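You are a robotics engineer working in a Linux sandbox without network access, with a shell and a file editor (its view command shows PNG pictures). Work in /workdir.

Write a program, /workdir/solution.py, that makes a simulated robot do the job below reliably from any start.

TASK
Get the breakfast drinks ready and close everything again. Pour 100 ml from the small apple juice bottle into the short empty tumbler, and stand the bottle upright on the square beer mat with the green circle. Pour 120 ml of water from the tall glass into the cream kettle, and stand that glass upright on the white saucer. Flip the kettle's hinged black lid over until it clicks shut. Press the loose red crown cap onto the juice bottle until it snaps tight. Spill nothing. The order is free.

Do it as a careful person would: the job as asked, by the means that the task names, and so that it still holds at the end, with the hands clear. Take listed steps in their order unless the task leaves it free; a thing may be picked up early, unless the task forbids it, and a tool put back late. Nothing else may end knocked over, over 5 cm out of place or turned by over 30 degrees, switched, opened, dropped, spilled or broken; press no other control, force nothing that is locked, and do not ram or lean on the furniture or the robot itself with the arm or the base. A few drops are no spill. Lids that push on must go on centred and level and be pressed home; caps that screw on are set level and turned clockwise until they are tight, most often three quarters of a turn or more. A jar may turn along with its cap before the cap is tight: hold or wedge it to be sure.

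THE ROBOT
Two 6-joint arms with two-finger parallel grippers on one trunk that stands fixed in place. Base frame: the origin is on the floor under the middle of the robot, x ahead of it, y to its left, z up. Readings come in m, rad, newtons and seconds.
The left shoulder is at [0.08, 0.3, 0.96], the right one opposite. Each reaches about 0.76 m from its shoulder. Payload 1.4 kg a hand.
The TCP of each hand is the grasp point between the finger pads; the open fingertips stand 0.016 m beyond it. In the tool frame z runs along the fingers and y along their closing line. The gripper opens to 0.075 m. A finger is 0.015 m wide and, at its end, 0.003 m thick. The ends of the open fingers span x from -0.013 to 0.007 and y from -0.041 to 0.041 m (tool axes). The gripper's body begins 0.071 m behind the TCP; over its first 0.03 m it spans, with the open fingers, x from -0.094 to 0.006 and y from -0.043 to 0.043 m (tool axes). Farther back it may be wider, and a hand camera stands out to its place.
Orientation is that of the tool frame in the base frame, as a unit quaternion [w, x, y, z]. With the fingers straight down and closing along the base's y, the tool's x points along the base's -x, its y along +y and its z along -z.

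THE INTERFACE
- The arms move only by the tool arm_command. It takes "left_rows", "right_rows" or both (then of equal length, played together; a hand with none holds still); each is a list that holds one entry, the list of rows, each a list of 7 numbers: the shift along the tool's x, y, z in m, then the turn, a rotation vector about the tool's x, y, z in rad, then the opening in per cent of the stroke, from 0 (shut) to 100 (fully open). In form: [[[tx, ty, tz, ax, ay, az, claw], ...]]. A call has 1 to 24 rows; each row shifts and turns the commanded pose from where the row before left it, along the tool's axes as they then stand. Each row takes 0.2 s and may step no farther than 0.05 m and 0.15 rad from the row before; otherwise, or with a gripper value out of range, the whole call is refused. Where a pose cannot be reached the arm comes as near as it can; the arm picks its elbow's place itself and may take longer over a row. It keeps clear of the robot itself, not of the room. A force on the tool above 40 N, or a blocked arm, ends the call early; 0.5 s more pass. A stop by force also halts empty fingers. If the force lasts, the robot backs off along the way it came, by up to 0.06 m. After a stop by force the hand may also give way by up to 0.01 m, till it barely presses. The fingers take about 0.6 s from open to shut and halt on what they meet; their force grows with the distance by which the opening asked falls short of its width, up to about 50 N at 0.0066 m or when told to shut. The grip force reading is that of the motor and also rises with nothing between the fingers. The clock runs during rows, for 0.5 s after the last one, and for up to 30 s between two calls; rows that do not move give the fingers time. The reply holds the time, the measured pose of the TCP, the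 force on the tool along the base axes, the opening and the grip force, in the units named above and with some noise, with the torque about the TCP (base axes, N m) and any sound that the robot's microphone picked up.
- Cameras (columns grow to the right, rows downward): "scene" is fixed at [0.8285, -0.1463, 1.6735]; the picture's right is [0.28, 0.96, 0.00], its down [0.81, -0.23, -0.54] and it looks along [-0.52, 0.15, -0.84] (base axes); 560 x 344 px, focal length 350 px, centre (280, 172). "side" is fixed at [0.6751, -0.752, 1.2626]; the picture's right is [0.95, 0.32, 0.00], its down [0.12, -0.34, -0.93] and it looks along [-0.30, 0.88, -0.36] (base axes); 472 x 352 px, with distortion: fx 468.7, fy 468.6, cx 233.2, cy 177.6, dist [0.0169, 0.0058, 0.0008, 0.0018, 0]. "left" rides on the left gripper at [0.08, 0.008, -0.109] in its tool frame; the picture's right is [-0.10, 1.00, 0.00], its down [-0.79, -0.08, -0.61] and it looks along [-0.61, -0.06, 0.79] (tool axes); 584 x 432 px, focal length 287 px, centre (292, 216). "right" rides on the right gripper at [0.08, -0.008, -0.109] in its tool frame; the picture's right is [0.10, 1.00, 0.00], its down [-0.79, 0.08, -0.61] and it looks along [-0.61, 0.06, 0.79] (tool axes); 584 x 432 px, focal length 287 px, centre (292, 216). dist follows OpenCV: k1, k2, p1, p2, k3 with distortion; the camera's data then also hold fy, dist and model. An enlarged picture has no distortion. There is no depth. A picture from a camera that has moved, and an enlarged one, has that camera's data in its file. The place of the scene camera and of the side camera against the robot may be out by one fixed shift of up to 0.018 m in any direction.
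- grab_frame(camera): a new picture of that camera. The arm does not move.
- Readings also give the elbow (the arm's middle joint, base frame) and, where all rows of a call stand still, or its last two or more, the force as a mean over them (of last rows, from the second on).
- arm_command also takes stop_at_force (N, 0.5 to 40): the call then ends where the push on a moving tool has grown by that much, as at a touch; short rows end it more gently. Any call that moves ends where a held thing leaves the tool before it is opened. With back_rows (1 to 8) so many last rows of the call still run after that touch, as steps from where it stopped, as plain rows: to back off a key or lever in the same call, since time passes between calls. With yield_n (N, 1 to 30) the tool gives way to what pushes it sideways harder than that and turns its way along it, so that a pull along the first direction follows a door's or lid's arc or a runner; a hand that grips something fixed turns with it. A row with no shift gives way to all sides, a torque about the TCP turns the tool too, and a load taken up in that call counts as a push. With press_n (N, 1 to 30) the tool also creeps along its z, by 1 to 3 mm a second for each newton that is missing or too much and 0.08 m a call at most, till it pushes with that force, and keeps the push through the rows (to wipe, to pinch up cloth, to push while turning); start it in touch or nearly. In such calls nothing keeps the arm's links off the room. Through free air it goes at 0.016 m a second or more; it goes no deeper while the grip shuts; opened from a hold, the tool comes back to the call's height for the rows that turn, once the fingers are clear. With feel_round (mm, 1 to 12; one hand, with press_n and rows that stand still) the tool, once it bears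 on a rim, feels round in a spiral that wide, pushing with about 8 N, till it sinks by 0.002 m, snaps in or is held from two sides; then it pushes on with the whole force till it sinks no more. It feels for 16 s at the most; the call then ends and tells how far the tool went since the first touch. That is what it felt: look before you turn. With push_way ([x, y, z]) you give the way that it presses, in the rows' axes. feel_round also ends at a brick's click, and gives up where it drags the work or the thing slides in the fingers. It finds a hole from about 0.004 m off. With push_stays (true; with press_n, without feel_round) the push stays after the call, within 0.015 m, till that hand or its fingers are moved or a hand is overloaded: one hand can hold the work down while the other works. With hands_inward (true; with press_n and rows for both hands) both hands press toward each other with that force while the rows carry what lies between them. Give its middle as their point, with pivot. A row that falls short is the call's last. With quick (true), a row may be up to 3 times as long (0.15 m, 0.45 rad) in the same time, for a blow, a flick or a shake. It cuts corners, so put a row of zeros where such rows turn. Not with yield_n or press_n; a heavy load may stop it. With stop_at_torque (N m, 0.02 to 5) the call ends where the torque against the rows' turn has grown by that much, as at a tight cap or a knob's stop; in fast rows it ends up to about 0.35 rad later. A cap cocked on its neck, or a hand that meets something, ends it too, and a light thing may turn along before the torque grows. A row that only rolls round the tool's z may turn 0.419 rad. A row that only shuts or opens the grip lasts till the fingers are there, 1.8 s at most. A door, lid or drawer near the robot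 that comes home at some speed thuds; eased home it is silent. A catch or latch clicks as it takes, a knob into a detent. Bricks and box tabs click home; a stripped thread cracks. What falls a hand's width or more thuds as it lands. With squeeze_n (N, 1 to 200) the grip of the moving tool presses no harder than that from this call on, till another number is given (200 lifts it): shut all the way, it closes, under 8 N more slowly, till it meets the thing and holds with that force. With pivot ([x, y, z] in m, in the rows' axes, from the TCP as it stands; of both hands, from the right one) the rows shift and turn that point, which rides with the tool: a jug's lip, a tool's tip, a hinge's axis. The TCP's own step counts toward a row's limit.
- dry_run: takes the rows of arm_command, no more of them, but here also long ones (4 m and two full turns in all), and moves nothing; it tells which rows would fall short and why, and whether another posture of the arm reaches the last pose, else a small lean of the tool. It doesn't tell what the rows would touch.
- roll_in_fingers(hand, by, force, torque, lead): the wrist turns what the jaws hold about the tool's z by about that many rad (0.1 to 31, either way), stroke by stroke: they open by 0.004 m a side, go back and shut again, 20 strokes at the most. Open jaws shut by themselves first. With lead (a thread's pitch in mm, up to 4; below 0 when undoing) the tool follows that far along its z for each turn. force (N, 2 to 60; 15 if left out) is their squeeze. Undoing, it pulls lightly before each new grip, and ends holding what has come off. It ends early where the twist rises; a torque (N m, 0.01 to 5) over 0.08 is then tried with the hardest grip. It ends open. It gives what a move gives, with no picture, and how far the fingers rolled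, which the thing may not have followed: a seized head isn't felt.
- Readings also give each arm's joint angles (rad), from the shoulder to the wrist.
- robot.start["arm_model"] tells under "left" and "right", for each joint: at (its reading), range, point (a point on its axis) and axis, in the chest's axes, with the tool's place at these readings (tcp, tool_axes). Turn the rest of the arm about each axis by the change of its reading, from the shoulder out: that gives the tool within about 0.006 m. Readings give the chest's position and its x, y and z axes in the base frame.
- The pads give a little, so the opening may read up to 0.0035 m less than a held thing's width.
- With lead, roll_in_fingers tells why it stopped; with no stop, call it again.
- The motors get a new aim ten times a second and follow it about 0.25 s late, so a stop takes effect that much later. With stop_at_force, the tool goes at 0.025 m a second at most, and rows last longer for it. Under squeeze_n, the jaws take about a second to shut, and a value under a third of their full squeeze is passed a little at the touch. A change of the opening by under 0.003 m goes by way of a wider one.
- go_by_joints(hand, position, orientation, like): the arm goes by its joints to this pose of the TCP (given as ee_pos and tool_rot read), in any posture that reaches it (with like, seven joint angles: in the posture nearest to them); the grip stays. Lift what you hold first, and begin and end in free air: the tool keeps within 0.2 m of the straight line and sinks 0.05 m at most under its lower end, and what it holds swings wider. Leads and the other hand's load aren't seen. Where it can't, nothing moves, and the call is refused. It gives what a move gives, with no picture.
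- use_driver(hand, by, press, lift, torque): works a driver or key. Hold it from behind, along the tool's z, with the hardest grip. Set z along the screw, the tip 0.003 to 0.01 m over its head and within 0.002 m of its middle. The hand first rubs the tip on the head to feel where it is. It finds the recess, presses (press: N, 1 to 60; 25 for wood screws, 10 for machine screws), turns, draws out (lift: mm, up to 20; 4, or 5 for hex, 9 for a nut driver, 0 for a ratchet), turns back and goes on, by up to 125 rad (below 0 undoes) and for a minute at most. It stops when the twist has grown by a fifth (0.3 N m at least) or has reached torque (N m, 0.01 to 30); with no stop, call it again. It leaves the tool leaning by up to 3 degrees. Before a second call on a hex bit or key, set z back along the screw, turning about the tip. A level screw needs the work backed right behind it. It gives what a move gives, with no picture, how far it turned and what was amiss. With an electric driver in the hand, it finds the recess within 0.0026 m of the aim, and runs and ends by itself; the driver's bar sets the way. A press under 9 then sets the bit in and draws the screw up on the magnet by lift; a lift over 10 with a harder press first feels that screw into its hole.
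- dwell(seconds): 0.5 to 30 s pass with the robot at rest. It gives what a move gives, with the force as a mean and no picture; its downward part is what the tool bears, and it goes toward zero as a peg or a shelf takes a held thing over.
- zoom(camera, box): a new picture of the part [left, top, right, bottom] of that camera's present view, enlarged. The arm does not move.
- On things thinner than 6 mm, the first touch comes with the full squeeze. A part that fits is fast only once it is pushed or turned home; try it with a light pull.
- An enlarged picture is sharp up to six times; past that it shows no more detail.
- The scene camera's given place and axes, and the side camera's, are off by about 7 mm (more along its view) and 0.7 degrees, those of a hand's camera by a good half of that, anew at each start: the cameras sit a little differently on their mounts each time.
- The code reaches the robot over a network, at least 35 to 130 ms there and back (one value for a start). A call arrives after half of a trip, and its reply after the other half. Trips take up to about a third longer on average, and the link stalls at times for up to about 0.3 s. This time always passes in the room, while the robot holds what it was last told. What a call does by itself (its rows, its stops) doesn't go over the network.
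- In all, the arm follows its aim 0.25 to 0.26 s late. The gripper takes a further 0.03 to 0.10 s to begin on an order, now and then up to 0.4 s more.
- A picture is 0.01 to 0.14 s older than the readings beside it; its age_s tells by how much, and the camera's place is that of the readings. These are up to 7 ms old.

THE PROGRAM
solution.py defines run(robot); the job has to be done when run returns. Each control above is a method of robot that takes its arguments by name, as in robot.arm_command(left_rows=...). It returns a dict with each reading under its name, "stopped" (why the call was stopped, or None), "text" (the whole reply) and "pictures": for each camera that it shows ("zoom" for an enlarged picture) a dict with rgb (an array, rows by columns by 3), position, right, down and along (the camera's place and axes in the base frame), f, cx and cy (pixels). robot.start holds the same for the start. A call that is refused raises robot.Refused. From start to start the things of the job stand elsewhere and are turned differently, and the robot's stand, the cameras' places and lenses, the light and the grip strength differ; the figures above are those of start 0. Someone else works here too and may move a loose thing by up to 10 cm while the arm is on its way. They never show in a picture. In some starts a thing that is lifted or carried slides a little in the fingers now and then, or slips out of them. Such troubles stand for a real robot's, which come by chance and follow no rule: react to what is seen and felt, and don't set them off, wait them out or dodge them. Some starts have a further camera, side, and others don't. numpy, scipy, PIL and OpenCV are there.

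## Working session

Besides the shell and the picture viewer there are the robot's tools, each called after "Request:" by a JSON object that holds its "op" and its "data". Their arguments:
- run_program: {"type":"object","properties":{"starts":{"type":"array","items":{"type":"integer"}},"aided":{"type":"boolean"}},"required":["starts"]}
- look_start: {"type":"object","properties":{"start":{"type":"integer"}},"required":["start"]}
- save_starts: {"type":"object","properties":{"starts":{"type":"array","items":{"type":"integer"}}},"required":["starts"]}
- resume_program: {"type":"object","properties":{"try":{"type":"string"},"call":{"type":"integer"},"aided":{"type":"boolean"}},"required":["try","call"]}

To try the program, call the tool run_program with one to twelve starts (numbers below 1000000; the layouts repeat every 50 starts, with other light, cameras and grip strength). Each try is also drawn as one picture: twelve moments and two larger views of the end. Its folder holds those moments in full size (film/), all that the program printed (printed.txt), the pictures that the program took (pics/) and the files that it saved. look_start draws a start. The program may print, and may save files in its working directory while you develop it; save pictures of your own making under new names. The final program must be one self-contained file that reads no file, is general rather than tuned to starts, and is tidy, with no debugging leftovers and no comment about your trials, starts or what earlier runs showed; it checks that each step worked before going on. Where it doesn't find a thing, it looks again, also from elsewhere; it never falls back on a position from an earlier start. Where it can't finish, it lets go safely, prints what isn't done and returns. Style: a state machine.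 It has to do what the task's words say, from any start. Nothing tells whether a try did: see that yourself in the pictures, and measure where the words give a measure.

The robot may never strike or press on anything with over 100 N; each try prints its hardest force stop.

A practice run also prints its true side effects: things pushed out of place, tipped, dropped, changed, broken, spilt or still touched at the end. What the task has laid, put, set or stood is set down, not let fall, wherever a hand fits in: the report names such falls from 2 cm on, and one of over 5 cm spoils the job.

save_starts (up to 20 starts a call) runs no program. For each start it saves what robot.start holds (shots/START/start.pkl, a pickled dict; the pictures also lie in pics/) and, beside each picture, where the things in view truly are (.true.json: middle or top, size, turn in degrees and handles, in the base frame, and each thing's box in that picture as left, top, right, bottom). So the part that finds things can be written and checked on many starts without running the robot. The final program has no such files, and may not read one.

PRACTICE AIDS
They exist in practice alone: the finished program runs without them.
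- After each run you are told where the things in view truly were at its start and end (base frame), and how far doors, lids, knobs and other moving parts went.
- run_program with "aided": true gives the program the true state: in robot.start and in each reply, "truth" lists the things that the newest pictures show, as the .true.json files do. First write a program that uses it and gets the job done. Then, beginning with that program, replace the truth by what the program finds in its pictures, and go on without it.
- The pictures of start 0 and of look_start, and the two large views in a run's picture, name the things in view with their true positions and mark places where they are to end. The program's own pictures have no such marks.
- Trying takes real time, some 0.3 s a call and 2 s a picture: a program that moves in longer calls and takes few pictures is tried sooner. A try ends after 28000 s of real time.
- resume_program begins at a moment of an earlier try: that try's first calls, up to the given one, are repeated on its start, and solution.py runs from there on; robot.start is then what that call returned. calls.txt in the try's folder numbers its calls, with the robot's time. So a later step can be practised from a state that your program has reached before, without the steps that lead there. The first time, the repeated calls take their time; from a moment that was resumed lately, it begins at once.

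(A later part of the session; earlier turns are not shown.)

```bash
            if "snap" in arm.heard or np.linalg.norm((arm.tool[:3, 3] - touching)[:2]) > 0.006:
                break
        arm.follow([arm.goal], weight=0.0)
        if "snap" not in arm.heard:
            arm.follow([shifted(arm.goal, 0.04 * UP)], speed=0.04)
            self.troubles["press"] = self.troubles.get("press", 0) + 1
            if self.troubles["press"] % 3 == 0:
                raise Trouble("the cap does not snap on")
            return self.aim_cap
        arm.held = None
        arm.open_to(CAP_OPENING)
        arm.relax()
        say('   capped', cap_offset())
        return self.done()

    def shut_lid(self):
        table = self.table
        table.review(["kettle"])
        kettle = table.things["kettle"]
        options = [(*plan_lid(table.space(hand, ["lid"]), kettle), arm) for hand, arm in self.arms.items()]
        choice, merit, arm = max(options, key=lambda option: option[1])
        say('   lid plan', arm.hand, mm([o[1] for o in options]))
        self.arm, arm.opening = arm, 0.0
        table.travel(arm, lid_stroke(kettle, choice, LID_BEHIND))
        arm.settle(0.003, 1)
        if table.confirm("kettle"):
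            return self.clear_hands
        arm.heard, angle = "", LID_BEHIND
        for lower in rad([40, 15, 0]):
            arm.follow(lid_stroke(kettle, choice[None], np.linspace(angle, lower, 12)), speed=0.06)
            arm.rest()
            angle = lower
            if "click" in arm.heard:
                break
        arm.follow(lid_stroke(kettle, choice[None], np.linspace(angle, rad(70), 8)), speed=0.1)
        if "click" not in arm.heard:
            raise Trouble("the lid did not click")
        table.lid_angle = 0.0
        return self.done()

    def recover(self):
        """Lets go safely of whatever is held; then the part is tried again, or given up."""
        table = self.table
        for arm in self.arms.values():
            if arm.held:
                self.arm = arm
                if arm.held in VESSELS:
                    self.set_down(self.hover_over(self.source, []))
                else:
                    tool = plan_cap(table.space(arm.hand), self.source, arm.grip)[0]
                    arm.follow([shifted(arm.goal, 0.03 * UP)], speed=0.05)
                    table.travel(arm, shifted(tool, 0.05 * UP))
                    arm.way_out = 0.05 * UP
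                    self.set_down(tool)
        if self.troubles[self.part] >= MOST_TROUBLES and self.part in self.to_do:
            self.to_do.remove(self.part)
            self.given_up.append(self.part)
        return self.clear_hands

    def finish(self):
        left = self.given_up + self.to_do
        print("Not done: " + ", ".join(left) if left else "All done.")
        for drink in self.drinks.values():
            print(f"Poured {drink.poured:.0f} ml of {drink.amount} ml into the {drink.receiver}.")


def run(robot):
    robot = Rec(robot)
    Job(robot).run()
E
python3 - <<'E'
p='/workdir/src/a_geometry.py'; s=open(p).read()
s=s.replace("WRIST_BALLS = ","ROUGH_HAND = np.array([[0, 0, -0.03, 0.06], [-0.04, 0, -0.1, 0.07], [0.07, 0, -0.12, 0.04]])\nWRIST_BALLS = ")
open(p,'w').write(s)
p='/workdir/src/dev.py'; s=open(p).read()
s=s.replace("LOG=[]\n","LOG=[]\nLAST={}\nTRUE={}\n").replace("s.T={}; s.log","s.T=TRUE; s.log")
s=s.replace("        for t in rep.get('truth') or []: s.T[t['name']]=t\n","""        LAST.update(e)
        for t in rep.get('truth') or []:
            o=s.T.get(t['name']); s.T[t['name']]=t
            if o and 'centre' in t and np.linalg.norm(np.subtract(o['centre'],t['centre']))>0.004 and t['name'] not in s.carried(): say('   !!! MOVED',t['name'],o['centre'],t['centre'],name)
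""")
s=s.replace("    def __getattr__(s,name):","""    def carried(s):
        out=['kettle lid']
        for n in ('bottle','glass','cap'):
            t=s.T.get(NAMES[n])
            if t and any(np.linalg.norm(np.subtract(LAST[h+'_ee_pos'],t['centre']))<0.05 and LAST[h+'_width']<0.065 for h in SIDE): out.append(NAMES[n])
        return out
    def __getattr__(s,name):""")
s=s.replace("#END\n","""def mm(v): return (np.array(v,float)*1e3).round(1).tolist()
def true_error(name,frame,full=False):
    t=TRUE.get(NAMES[name])
    if not t: return None
    h={'kettle':0,'mat':0,'saucer':0,'cap':0.004}.get(name) if name not in ('bottle','glass','tumbler') else VESSELS[name].height/2
    c=np.array(t['centre'],float)-(0.0315*heading(rad(t['yaw'])) if name=='kettle' else 0)
    e=mm(apply(frame,[[0,0,h]])[0]-c); tilt=np.degrees(np.arccos(min(1,frame[2,2])))
    if name=='kettle': return e[:2]+[round(float(np.degrees(wrap(bearing(frame[:3,0])-rad(t['yaw'])))),1)]
    return e+['tilt %.1f/%s'%(tilt,t.get('tilt'))] if full or tilt>0.01 else e[:2]
def cap_offset():
    c,b=TRUE.get('crown cap'),TRUE.get(NAMES['bottle'])
    return c and b and (mm(np.subtract(c['centre'],b['centre'])-[0,0,0.099]),c.get('tilt'),b.get('tilt'))
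#END
""")
open(p,'w').write(s)
E
cat > tools/mk.sh <<'E'
#!/bin/bash
/workdir/tools/build.sh a_geometry.py b_things.py c_planning.py d_arm.py e_views.py f_finding.py g_table.py dev.py h_job.py "$@"
E
chmod +x tools/mk.sh; tools/mk.sh; sed -i "s/'a_geometry b_things c_planning d_arm e_views'/'a_geometry b_things c_planning d_arm e_views f_finding g_table h_job'/; s/^def say(\*a): pass/def say(*a): pass\nTRUE={};LAST={}/" tools/lib.py
cat > tools/plantest.py <<'E'
exec(open('/workdir/tools/lib.py').read())
class Fake:
    def __init__(s,n): s.start=start(n)
def setup(n):
    J=Job(Fake(n)); T=J.table
    for h,a in J.arms.items(): a.motors=PARKED[h]; a.goal=a.tool; a.width=a.opening=0.0
    for k,f in things_of(truth(n)).items(): f[2,3]=TABLE_Z; T.note(k,f)
    return J,T
def leg(T,h,a,b,balls,load=NO_BALLS):
    sp=T.space(h); p=sp.route(a,b,balls,load)
    return 'NONE' if p is None else '%d'%(sp.room(p,balls,load).min()*1e3)
if __name__=='__main__':
  for n in range(int(sys.argv[1]),35,int(sys.argv[2])):
    t0=time.time(); J,T=setup(n); J.order_parts(); line='%2d'%n
    for part in J.to_do[1:]:
        if part in J.drinks:
            d=J.drinks[part]; m,h,g=plan_transfer(T,d); park=J.arms[h].goal
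            t1,a1,m1=plan_stand(T.space(h,[part]),part,T.place(part),g); r=[leg(T,h,park,shifted(t1,a1),hand_balls())]; T.things.pop(part)
            P,m2=plan_pour(T.space(h),d,T.place(d.receiver),g); up=(P.vessel_pose(T.place(d.receiver),np.zeros(1))@np.linalg.inv(g))[0]
            t3,a3,m3=plan_stand(T.space(h,[d.stand]),part,T.seat(d.stand),g); hb,ld=hand_balls(0.06),balls_in_hand(part,g)
            r+=[leg(T,h,shifted(t1,HOVER*UP),up,hb,ld),leg(T,h,up,shifted(t3,HOVER*UP),hb,ld)]; T.note(part,pose(T.seat(d.stand))); r.append(leg(T,h,shifted(t3,a3),park,hand_balls()))
            line+=' | %s%s p%2.0f %2.0f %2.0f %2.0f t%4.0f g%3.0f [%s]'%(part[0],h[0],np.degrees(np.arcsin(-g[2,2])),m1*1e3,m2*1e3,m3*1e3,np.degrees(P.turn),P.gap*1e3,' '.join(r))
        elif part=='cap':
            o=[(plan_cap(T.space(h,['cap']),T.place('cap')),plan_cap(T.space(h,['cap','bottle']),T.place('bottle')+0.19*UP),h) for h in SIDE]
            (t1,m1),(t2,m2),h=max(o,key=lambda x:min(x[0][1],x[1][1])); park=J.arms[h].goal; hb=hand_balls(0.05)
            r=[leg(T,h,park,shifted(t1,0.05*UP),hb)]; T.things.pop('cap'); r+=[leg(T,h,shifted(t1,0.05*UP),shifted(t2,0.045*UP),hb),leg(T,h,shifted(t2,0.04*UP),park,hb)]
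            line+=' | c%s %2.0f %2.0f [%s]'%(h[0],m1*1e3,m2*1e3,' '.join(r))
        else:
            K=T.things['kettle']; c,m,h=max([(*plan_lid(T.space(h,['lid']),K),h) for h in SIDE],key=lambda x:x[1]); park=J.arms[h].goal
            r=[leg(T,h,park,lid_stroke(K,c,LID_BEHIND),hand_balls(0))]; T.lid_angle=0.0; r.append(leg(T,h,lid_stroke(K,c,rad(70)),park,hand_balls(0)))
            line+=' | l%s %2.0f [%s]'%(h[0],m*1e3,' '.join(r))
    print(line,'%.0fs'%(time.time()-t0),flush=True)
E
export OMP_NUM_THREADS=1; (python3 tools/plantest.py 0 2 > /tmp/p0.txt 2>&1 &  python3 tools/plantest.py 1 2 > /tmp/p1.txt 2>&1; wait); sort -n /tmp/p0.txt /tmp/p1.txt
```

```text
 0 | gr p10 34 18 29 t  64 g148 [32 58 50 37] | lr 48 [28 51] | br p21 25 28 24 t  78 g 63 [34 34 54 28] | cl 31 26 [40 29 33] 24s
 1 | gl p10 33 27 35 t -67 g 49 [38 42 46 36] | ll 36 [22 58] | br p21 25 27 25 t  68 g 55 [50 62 68 37] | cl 35 13 [40 22 26] 16s
 2 | bl p21 25 29 22 t -75 g 61 [49 51 61 29] | cl 27 21 [37 29 33] | gr p10 34 29 34 t -93 g 62 [38 35 31 37] | ll 43 [24 35] 18s
 3 | gr p10 34 17 31 t -72 g152 [49 37 33 35] | lr 47 [24 44] | bl p21 25 28 23 t  77 g 62 [44 37 38 28] | cl 35 18 [38 28 28] 25s
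 4 | gl p10 33 28 35 t  78 g 53 [42 30 30 37] | lr 47 [29 52] | bl p21 25 26 25 t  81 g 68 [48 37 64 27] | cl 35 -5 [40 5 6] 15s
 5 | gr p10 34 17 31 t -76 g148 [32 30 35 42] | lr 47 [25 58] | bl p21 25 27 25 t  79 g 66 [49 35 35 37] | cl 35 -15 [33 NONE 0] 20s
 6 | bl p21 25 27 24 t  75 g 59 [47 49 57 47] | cl 32  9 [36 17 17] | gr p10 32 19 33 t -68 g123 [35 40 37 43] | lr 45 [23 58] 21s
 7 | gr p10 34 16 31 t  74 g157 [45 67 47 42] | lr 47 [26 57] | bl p21 25 25 23 t -89 g 72 [43 60 56 43] | cl 35 17 [39 26 30] 19s
 8 | bl p21 25 28 24 t -79 g 63 [48 30 40 43] | cl 33 12 [36 17 17] | gr p10 33 29 33 t -78 g 51 [42 37 34 41] | ll 44 [24 58] 16s
 9 | gr p10 34 27 33 t  73 g 47 [49 34 46 49] | lr 30 [-2 58] | bl p21 25 27 25 t  91 g 71 [49 32 32 31] | cl 35 -8 [40 2 6] 16s
10 | gr p10 32 29 31 t  70 g 46 [48 53 47 37] | lr 32 [6 58] | br p21 25 26 25 t  76 g 61 [46 44 50 35] | cl 35 21 [40 29 33] 15s
11 | gl p10 33 29 33 t -79 g 51 [46 39 41 47] | lr 34 [14 58] | bl p21 25 28 23 t  71 g 56 [48 35 35 28] | cl 23 15 [35 24 28] 18s
12 | bl p21 25 29 18 t -83 g 67 [44 32 41 39] | cl 35 25 [40 29 33] | gr p10 34 28 29 t  78 g 48 [30 52 51 36] | lr 32 [7 58] 16s
13 | gr p10 34 29 33 t  79 g 52 [45 41 51 45] | lr 35 [13 58] | bl p21 25 27 19 t  74 g 60 [46 31 45 40] | cl 35 25 [37 28 32] 16s
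14 | gl p10 34 29 35 t -77 g 48 [33 37 38 36] | ll 38 [23 48] | br p21 25 26 25 t  87 g 71 [45 33 48 33] | cl 35 19 [40 28 32] 13s
15 | bl p21 24 27 23 t  71 g 56 [49 30 35 30] | cl 35 18 [40 27 31] | gr p10 34 29 32 t  77 g 52 [43 67 43 37] | lr 32 [9 58] 16s
16 | gr p10 30 16 33 t -63 g141 [37 45 39 42] | lr 47 [23 43] | bl p21 25 28 22 t -83 g 66 [47 39 39 38] | cl 35 21 [36 29 33] 19s
17 | gl p10 34 29 35 t -79 g 49 [33 30 48 35] | lr 35 [8 58] | bl p21 25 26 23 t  77 g 65 [47 34 45 31] | cl 35 20 [30 29 33] 15s
18 | gr p10 34 14 29 t  76 g159 [41 66 47 33] | lr 44 [26 57] | bl p21 25 27 24 t  73 g 61 [50 38 38 53] | cl 35  3 [40 8 8] 19s
19 | gl p15 30 28 30 t -81 g 54 [34 59 51 34] | lr 37 [18 58] | br p15 20 27 22 t  78 g 56 [46 31 31 28] | cl 35 26 [37 30 34] 16s
20 | bl p21 24 28 21 t  80 g 63 [52 33 34 30] | cl 31 23 [37 26 30] | gl p10 34 19 33 t  79 g 47 [35 31 32 36] | lr 48 [29 53] 20s
21 | gr p15 19 28 28 t  87 g 59 [39 20 51 43] | lr 32 [8 58] | bl p21 25 27 24 t  74 g 63 [46 36 65 26] | cl 35 -1 [40 8 8] 23s
22 | gl p10 34 29 35 t -77 g 48 [40 30 51 36] | lr 33 [7 58] | bl p21 25 28 22 t -69 g 57 [46 36 36 32] | cl 35 19 [32 28 32] 18s
23 | gr p15 29 16 24 t -73 g155 [34 35 34 36] | lr 47 [25 54] | br p21 25 28 25 t  78 g 62 [26 42 42 46] | cl 35 21 [36 29 33] 22s
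24 | gl p15 28 24 30 t -84 g 51 [36 29 29 40] | ll 44 [26 58] | br p21 23 25 25 t  66 g 58 [35 36 36 50] | cl 35 25 [34 28 32] 18s
25 | gl p10 33 29 35 t -77 g 47 [30 31 51 36] | lr 35 [16 58] | br p21 23 26 25 t  76 g 65 [44 30 30 43] | cl 35 25 [39 28 32] 18s
26 | bl p21 25 28 23 t -69 g 56 [32 45 45 30] | cl 31 18 [35 27 29] | gr p45 24 -19 23 t  85 g 29 [39 51 49 27] | lr 48 [26 48] 15s
27 | gr p15 29 20 24 t -81 g 47 [38 24 24 36] | lr 47 [26 58] | bl p21 25 27 22 t -82 g 69 [35 33 36 30] | cl 34 22 [30 26 30] 24s
28 | bl p21 25 28 23 t  84 g 69 [41 33 33 33] | cl 34 16 [30 26 29] | gr p10 34 30 32 t  78 g 49 [37 59 51 45] | lr 36 [21 58] 17s
29 | bl p21 16 29 23 t  76 g 61 [31 39 34 27] | cl 35 15 [40 24 28] | gr p25 22 14 21 t  72 g163 [42 33 33 26] | lr 48 [28 50] 20s
30 | gl p10 34 28 35 t -76 g 49 [38 35 51 41] | lr 36 [20 58] | bl p21 25 28 22 t -77 g 60 [43 32 32 26] | cl 35 20 [40 29 33] 22s
31 | gr p10 32 17 35 t -68 g148 [32 48 51 43] | lr 47 [25 45] | bl p21 24 28 24 t -76 g 60 [38 48 47 46] | cl 33 10 [40 20 21] 25s
32 | gr p10 34 22 32 t  73 g 90 [49 32 33 43] | lr 46 [27 57] | bl p21 25 29 23 t  73 g 63 [48 32 36 35] | cl 35 15 [34 21 21] 20s
33 | gr p10 34 27 31 t  69 g 55 [33 31 31 41] | lr 37 [26 58] | bl p21 25 27 23 t -76 g 61 [44 67 57 33] | cl 35 16 [40 23 23] 15s
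34 | gl p10 32 -14 35 t  83 g 18 [47 30 30 39] | lr 47 [22 45] | bl p21  1 29 23 t  74 g 59 [46 25 35 39] | cl 35 16 [30 26 29] 30s
```

```bash
cd /workdir; ls; ls src tools runs | head -80; wc -l src/*; cat tools/mk.sh; cat src/a_geometry.py src/b_things.py
```

```text
__pycache__
old
pics
runs
shots
solution.py
src
start0
tools
view
runs:
003_start0
004_start0
005_start0
005_start2
005_start7
006_start1
006_start11
006_start5
007_start10
007_start7
007_start8
008_start0
008_start1
008_start10
008_start2
008_start7
008_start8
009_start1
010_start1
010_start10
010_start8
011_start7
011_start8
012_start1
012_start10
012_start20
013_start1
013_start20
013_start26
014_start0
014_start10
014_start2
014_start26
014_start7
015_start0
015_start1
015_start10
015_start11
015_start2
015_start3
015_start4
015_start5
015_start6
015_start7
015_start8
015_start9

src:
a_geometry.py
b_things.py
c_planning.py
d_arm.py
dev.py
devbase.py
e_views.py
exp1.py
exp10.py
exp11.py
exp12.py
exp2.py
exp3.py
exp4.py
exp5.py
exp6.py
exp7.py
exp8.py
exp9.py
exp_arm.py
f_finding.py
g_table.py
h_job.py
kin.py

tools:
build.sh
capfit.py
capfit2.py
fric.py
lib.py
   180 src/a_geometry.py
   109 src/b_things.py
   285 src/c_planning.py
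   153 src/d_arm.py
    57 src/dev.py
    52 src/devbase.py
   170 src/e_views.py
    44 src/exp1.py
    34 src/exp10.py
    34 src/exp11.py
    20 src/exp12.py
    24 src/exp2.py
    15 src/exp3.py
    45 src/exp4.py
    65 src/exp5.py
    11 src/exp6.py
    32 src/exp7.py
    21 src/exp8.py
    43 src/exp9.py
    60 src/exp_arm.py
   130 src/f_finding.py
   224 src/g_table.py
   419 src/h_job.py
    60 src/kin.py
  2287 total
#!/bin/bash
/workdir/tools/build.sh a_geometry.py b_things.py c_planning.py d_arm.py e_views.py f_finding.py g_table.py dev.py h_job.py "$@"
from dataclasses import dataclass
from functools import partial

import cv2
import numpy as np
from scipy.spatial.transform import Rotation

# ---------------------------------------------------------------------------------------------------------------
# Poses are 4 x 4 matrices in the base frame; most helpers also take stacks of them.
# ---------------------------------------------------------------------------------------------------------------

UP = np.array([0.0, 0.0, 1.0])
TABLE_Z = 0.746
rad = np.radians


def unit(v):
    v = np.asarray(v, float)
    return v / np.maximum(np.linalg.norm(v, axis=-1, keepdims=True), 1e-12)


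def heading(angle):
    angle = np.asarray(angle, float)
    return np.stack([np.cos(angle), np.sin(angle), np.zeros_like(angle)], -1)


def bearing(v):
    return np.arctan2(v[..., 1], v[..., 0])


def wrap(angle):
    return (angle + np.pi) % (2 * np.pi) - np.pi


def rot(vector):
    vector = np.asarray(vector, float)
    return Rotation.from_rotvec(vector.reshape(-1, 3)).as_matrix().reshape(vector.shape + (3,))


def rotvec(matrix):
    return Rotation.from_matrix(matrix.reshape(-1, 3, 3)).as_rotvec().reshape(matrix.shape[:-1])


def rot_about(axis, angle):
    """Rotation about the coordinate axis 0, 1 or 2."""
    angle = np.asarray(angle, float)
    out = np.zeros(angle.shape + (3, 3))
    i, j = (axis + 1) % 3, (axis + 2) % 3
    out[..., axis, axis] = 1
    out[..., i, i] = out[..., j, j] = np.cos(angle)
    out[..., j, i] = np.sin(angle)
    out[..., i, j] = -np.sin(angle)
    return out


def pose(place=(0, 0, 0), axes=np.eye(3)):
    place = np.asarray(place, float)
    out = np.zeros(np.broadcast_shapes(place.shape[:-1], axes.shape[:-2]) + (4, 4))
    out[..., :3, :3], out[..., :3, 3], out[..., 3, 3] = axes, place, 1
    return out


def shifted(frame, by):
    return pose(frame[..., :3, 3] + by, frame[..., :3, :3])


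def apply(frame, points):
    """Points (n, 3) given in a frame, or in each of a stack of frames, in the parent's axes."""
    return np.asarray(points, float) @ np.swapaxes(frame[..., :3, :3], -1, -2) + frame[..., None, :3, 3]


def tool_axes(yaw, pitch, roll=0.0):
    """Tool axes with the fingers pointing along yaw and by pitch below the horizon."""
    return rot_about(2, yaw) @ rot_about(1, np.asarray(pitch) + np.pi / 2) @ rot_about(2, roll)


def gap_between(a, b):
    """Distance and angle between poses."""
    cosine = ((a[..., :3, :3] * b[..., :3, :3]).sum((-1, -2)) - 1) / 2
    return np.linalg.norm(a[..., :3, 3] - b[..., :3, 3], axis=-1), np.arccos(np.clip(cosine, -1, 1))


def blend(a, b, share):
    share = np.asarray(share, float)[..., None]
    turn = rotvec(np.swapaxes(a[..., :3, :3], -1, -2) @ b[..., :3, :3])
    return pose(a[..., :3, 3] + share * (b[..., :3, 3] - a[..., :3, 3]), a[..., :3, :3] @ rot(share * turn))


def densify(path, step=0.02, turn=0.12):
    out = [np.asarray(path[:1])]
    for a, b in zip(path[:-1], path[1:]):
        distance, angle = gap_between(a, b)
        count = max(1, int(np.ceil(max(distance / step, angle / turn))))
        out.append(blend(a, b, np.arange(1, count + 1) / count))
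    return np.concatenate(out)


# ---------------------------------------------------------------------------------------------------------------
# The arms. Angles: base yaw, shoulder, elbow, wrist pitch, wrist yaw, roll, with the same signs for both arms.
# ---------------------------------------------------------------------------------------------------------------

SIDE = {"left": 1.0, "right": -1.0}
UPPER_ARM, FOREARM, FOREARM_BEND, WRIST_LINK = 0.264, 0.2522, 0.2402, 0.074
WRIST_TO_TCP = np.array([0.044, 0.0, 0.1663])
JOINT_LOW = np.array([-1.9, -1.536, 0.035, -1.536, -1.536, -2.06])
JOINT_HIGH = np.array([1.9, 2.06, 3.05, 1.536, 1.536, 2.06])
STROKE = 0.075
NO_BALLS = np.zeros((0, 4))
FINGER_END = 0.016
FINGER_BALLS = np.array([[-0.002, 0.001, 0.008, 0.009], [-0.006, 0.003, -0.008, 0.012], [-0.010, 0.006, -0.028, 0.017],
                         [-0.010, 0.011, -0.055, 0.019], [-0.040, 0.010, -0.056, 0.018], [-0.076, 0.009, -0.069, 0.019]])
BODY_BALLS = np.array([[x, y, -0.085, 0.018] for x in (-0.011, -0.044, -0.077) for y in (-0.028, 0.0, 0.028)]
                      + [[-0.044, 0, z, 0.033] for z in (-0.115, -0.145, -0.175)]
                      + [[x, 0, -0.123, 0.011] for x in (0.0, 0.02, 0.04, 0.06)] + [[0.083, 0, -0.121, 0.022]])
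ROUGH_HAND = np.array([[0, 0, -0.03, 0.06], [-0.04, 0, -0.1, 0.07], [0.07, 0, -0.12, 0.04]])
WRIST_BALLS = np.array([[-0.066, 0, 0.07, 0.046], [-0.03, 0, 0.03, 0.036], [0, 0, 0, 0.046]])


class Chain:
    """The links of one arm. offsets: by how much each joint truly stands beyond its motor's angle."""

    def __init__(self, hand, offsets=np.zeros(6), shift=np.zeros(3)):
        self.base, self.offsets = np.array([0.06, 0.3 * SIDE[hand], 0.96]) + shift, offsets

    def solve(self, tool):
        """Motor angles for tool poses, and the slack (rad) to the nearest limit, below zero where out of reach."""
        axes = tool[..., :3, :3]
        wrist = tool[..., :3, 3] - axes @ WRIST_TO_TCP - self.base
        yaw, radius = bearing(wrist), np.hypot(wrist[..., 0], wrist[..., 1])
        local = rot_about(2, -yaw) @ axes
        sideways = np.arcsin(np.clip(local[..., 1, 2], -1, 1))
        pitch = np.pi / 2 + np.arctan2(-local[..., 2, 2], local[..., 0, 2])
        pitch = np.where(pitch < -0.5, pitch + 2 * np.pi, pitch)
        out, up = radius - 0.02 - WRIST_LINK * np.sin(pitch), wrist[..., 2] - WRIST_LINK * np.cos(pitch)
        cosine = (out ** 2 + up ** 2 - UPPER_ARM ** 2 - FOREARM ** 2) / (2 * UPPER_ARM * FOREARM)
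        bend = np.arccos(np.clip(cosine, -1, 1))
        shoulder = np.arctan2(out, up) - np.arctan2(FOREARM * np.sin(bend), UPPER_ARM + FOREARM * np.cos(bend))
        elbow = bend + FOREARM_BEND
        roll = bearing((rot_about(0, sideways) @ rot_about(1, -pitch) @ local)[..., :, 0])
        joints = np.stack([yaw, shoulder, elbow, pitch - shoulder - elbow, sideways, roll], -1) - self.offsets
        slack = np.minimum(joints - JOINT_LOW, JOINT_HIGH - joints).min(-1)
        return joints, np.minimum.reduce([slack, (0.97 - cosine) * 2, (radius - 0.07) * 5, 1.4 - np.abs(sideways)])

    def joints(self, tool):
        return self.solve(tool)[0]

    def links(self, joints):
        """Shoulder and elbow places, the frame of the wrist link, and the tool pose."""
        joints = joints + self.offsets
        plane = rot_about(2, joints[..., 0])
        upper, fore, pitch = np.moveaxis(np.cumsum(joints[..., 1:4], -1), -1, 0)
        shoulder = self.base + 0.02 * plane[..., 0]
        elbow = shoulder + UPPER_ARM * (plane @ rot_about(1, upper))[..., 2]
        wrist = pose(elbow + FOREARM * (plane @ rot_about(1, fore - FOREARM_BEND))[..., 2], plane @ rot_about(1, pitch))
        axes = wrist[..., :3, :3] @ rot_about(0, -joints[..., 4]) @ rot_about(2, joints[..., 5])
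        tcp = wrist[..., :3, 3] + WRIST_LINK * wrist[..., :3, 2] + axes @ WRIST_TO_TCP
        return shoulder, elbow, wrist, pose(tcp, axes)

    def tool(self, joints):
        return self.links(joints)[3]

    def lever_arms(self, joints, point):
        """How fast a point on the tool rises with each joint."""
        nudged = joints[..., None, :] + 1e-4 * np.vstack([np.zeros(6), np.eye(6)])
        heights = apply(self.tool(nudged), [point])[..., 0, 2]
        return (heights[..., 1:] - heights[..., :1]) / 1e-4

    def balls(self, joints, on_tool):
        """Centres and radii of the balls that cover what rides on the tool, the wrist, the forearm and the elbow."""
        _, elbow, wrist, tool = self.links(joints)
        shares = np.linspace(0, 0.8, 5)[:, None]
        forearm = elbow[..., None, :] * (1 - shares) + wrist[..., None, :3, 3] * shares
        centres = np.concatenate([apply(tool, on_tool[:, :3]), apply(wrist, WRIST_BALLS[:, :3]), forearm], -2)
        return centres, np.concatenate([on_tool[:, 3], WRIST_BALLS[:, 3], np.full(len(shares), 0.052)])


def hand_balls(width=STROKE):
    """Balls (x, y, z, radius) in the tool frame that cover the hand; the fingers come first, from their tips on."""
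    finger = FINGER_BALLS + [0, width / 2, 0, 0]
    return np.vstack([np.stack([finger, finger * [1, -1, 1, 1]], 1).reshape(-1, 4), BODY_BALLS])


# ---------------------------------------------------------------------------------------------------------------
# The things on the table. Profiles are rows of (height, radius); a thing's place is the middle of its foot.
# ---------------------------------------------------------------------------------------------------------------

WEIR = 0.59


def segment(radius, cut):
    """The area of a circle beyond a line at this distance from its middle."""
    cut = np.clip(cut / radius, -1, 1)
    return radius ** 2 * (np.arccos(cut) - cut * np.sqrt(1 - cut ** 2))


class Vessel:
    """A body of revolution that holds liquid."""

    def __init__(self, outer, inner):
        self.outer, self.inner = np.array(outer), np.array(inner)
        self.height, self.mouth = self.outer[-1]
        self.radius = self.outer[:, 1].max()
        self.levels = np.linspace(self.inner[0, 0], self.height, 150)
        self.bores = np.interp(self.levels, *self.inner.T)
        self.slice_ml = 1e6 * (self.levels[1] - self.levels[0])

    def outer_radius(self, height):
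        return np.interp(height, *self.outer.T)

    def bore(self, height):
        return np.interp(height, *self.inner.T)

    def volume(self, level):
        """Millilitres in the upright vessel when filled to this height above its foot."""
        areas = np.pi * self.bores ** 2
        return np.interp(level, self.levels, (np.cumsum(areas) - areas / 2 - areas[0] / 2) * self.slice_ml)

    def poured(self, volume, tilts, seconds):
        """The millilitres that have run over the lip, as over a weir, after each of these tilts has lasted so long."""
        heads, mouth, out = np.linspace(0, 0.05, 26), self.bores[-1], [0.0]
        flows = 1e6 * WEIR * segment(mouth, mouth - heads) * np.sqrt(9.81 * heads)
        for tilt in tilts:
            cuts = mouth - (self.height - self.levels) / np.tan(tilt) - heads[:, None] / np.sin(tilt)
            head = np.interp(volume - out[-1], segment(self.bores, cuts).sum(1) * self.slice_ml, heads)
            out.append(out[-1] + seconds * np.interp(np.sqrt(head), np.sqrt(heads), flows ** 0.25) ** 4)
        return np.array(out[1:])

    def balls(self):
        """Balls (x, y, z, radius) that cover the vessel: along its axis and round its foot and mouth."""
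        heights = np.linspace(0.028, self.height - self.mouth, 6)
        core = np.column_stack([0 * heights, 0 * heights, heights, self.outer_radius(heights)])
        ring = heading(np.arange(8) * np.pi / 4)
        edges = [np.column_stack([ring * (r - 0.006) + UP * h, np.full(8, 0.007)])
                 for h, r in ((0.006, self.outer[1, 1]), (self.height - 0.006, self.mouth))]
        return np.vstack([core] + edges)


VESSELS = {
    "bottle": Vessel([(0, 0.025), (0.004, 0.0278), (0.097, 0.0278), (0.12, 0.0235), (0.14, 0.0178), (0.158, 0.013),
                      (0.19, 0.0125)],
                     [(0.006, 0.0252), (0.097, 0.0252), (0.12, 0.021), (0.14, 0.0152), (0.158, 0.0104), (0.19, 0.0098)]),
    "glass": Vessel([(0, 0.0275), (0.002, 0.0286), (0.15, 0.0304)], [(0.0135, 0.0265), (0.15, 0.0282)]),
    "tumbler": Vessel([(0, 0.0337), (0.002, 0.0349), (0.088, 0.0392)], [(0.015, 0.033), (0.088, 0.0367)]),
    "kettle": Vessel([(0, 0.076), (0.016, 0.078), (0.196, 0.06)], [(0.02, 0.075), (0.196, 0.057)]),
}
GRIP_WIDTHS = {"bottle": 0.0554, "glass": 0.059, "cap": 0.0285}
EMPTY_WEIGHTS = {"bottle": 2.35, "glass": 2.8}
SEAT_HEIGHTS = {"mat": 0.002, "saucer": 0.006}
MAT_HEIGHT, MAT_CIRCLE = 0.003, 0.036
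SAUCER_RADIUS, SAUCER_HEIGHT = 0.06, 0.014
CAP_RADIUS, CAP_HEIGHT = 0.0148, 0.008
LID_OPEN, LID_RADIUS, LID_MIDDLE, LID_TOP, LID_THICKNESS = rad(82), 0.056, 0.0575, 0.006, 0.012
LID_BEHIND = rad(112)
LID_HINGE = np.array([0.0615, 0.0, 0.199])
LID_KNOB = np.array([-0.0745, 0.0, 0.02])
HANDLE, HANDLE_RADIUS = np.array([[0.075, 0, 0.18], [0.12, 0, 0.174], [0.126, 0, 0.058], [0.085, 0, 0.046]]), 0.0105
SWITCH = 0.111 * heading(rad(-60)) + 0.022 * UP


def lid_frame(kettle, angle):
    """Frame at the hinge, z out of the lid's top, the lid along -x. The kettle's own x points to its handle."""
    return kettle @ pose(LID_HINGE, rot_about(1, angle))


def posts_of(name, frame, lid_angle):
    """Upright rounded cylinders (x, y, radius, bottom, top, padding) that cover a thing."""
    x, y, z = frame[:3, 3]
    if name == "bottle":
        steps = [(0.028, 0.11), (0.025, 0.128), (0.021, 0.145), (0.016, 0.194)]
    elif name == "kettle":
        steps = [(0.078, 0.06), (0.073, 0.12), (0.067, 0.16), (0.063, 0.196)]
    elif name in VESSELS:
        steps = [(VESSELS[name].radius, VESSELS[name].height)]
    else:
        steps = {"saucer": [(SAUCER_RADIUS, SAUCER_HEIGHT)], "cap": [(CAP_RADIUS, CAP_HEIGHT)], "mat": []}[name]
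    posts = [[x, y, radius, z, z + top, 0] for radius, top in steps]
    if name == "kettle":
        parts = apply(frame, [[0.125, 0, 0], [0.1, 0, 0], [0.078, 0, 0], [-0.06, 0, 0], SWITCH])
        spans = [(0.014, 0.04, 0.19), (0.014, 0.03, 0.197), (0.014, 0.03, 0.197), (0.019, 0.16, 0.196), (0.022, 0, 0.035)]
        posts += [[p[0], p[1], radius, z + low, z + top, 0] for p, (radius, low, top) in zip(parts, spans)]
        if lid_angle is not None:
            posts += lid_posts(frame, lid_angle)
    return posts


def lid_posts(kettle, angle):
    ring = np.vstack([0.046 * heading(np.arange(14) * np.pi / 7), 0.022 * heading(np.arange(6) * np.pi / 3)])
    points = apply(lid_frame(kettle, angle), np.vstack([ring - [LID_MIDDLE, 0, 0], LID_KNOB]))
    return [[x, y, 0, z, z, 0.011] for x, y, z in points]
```

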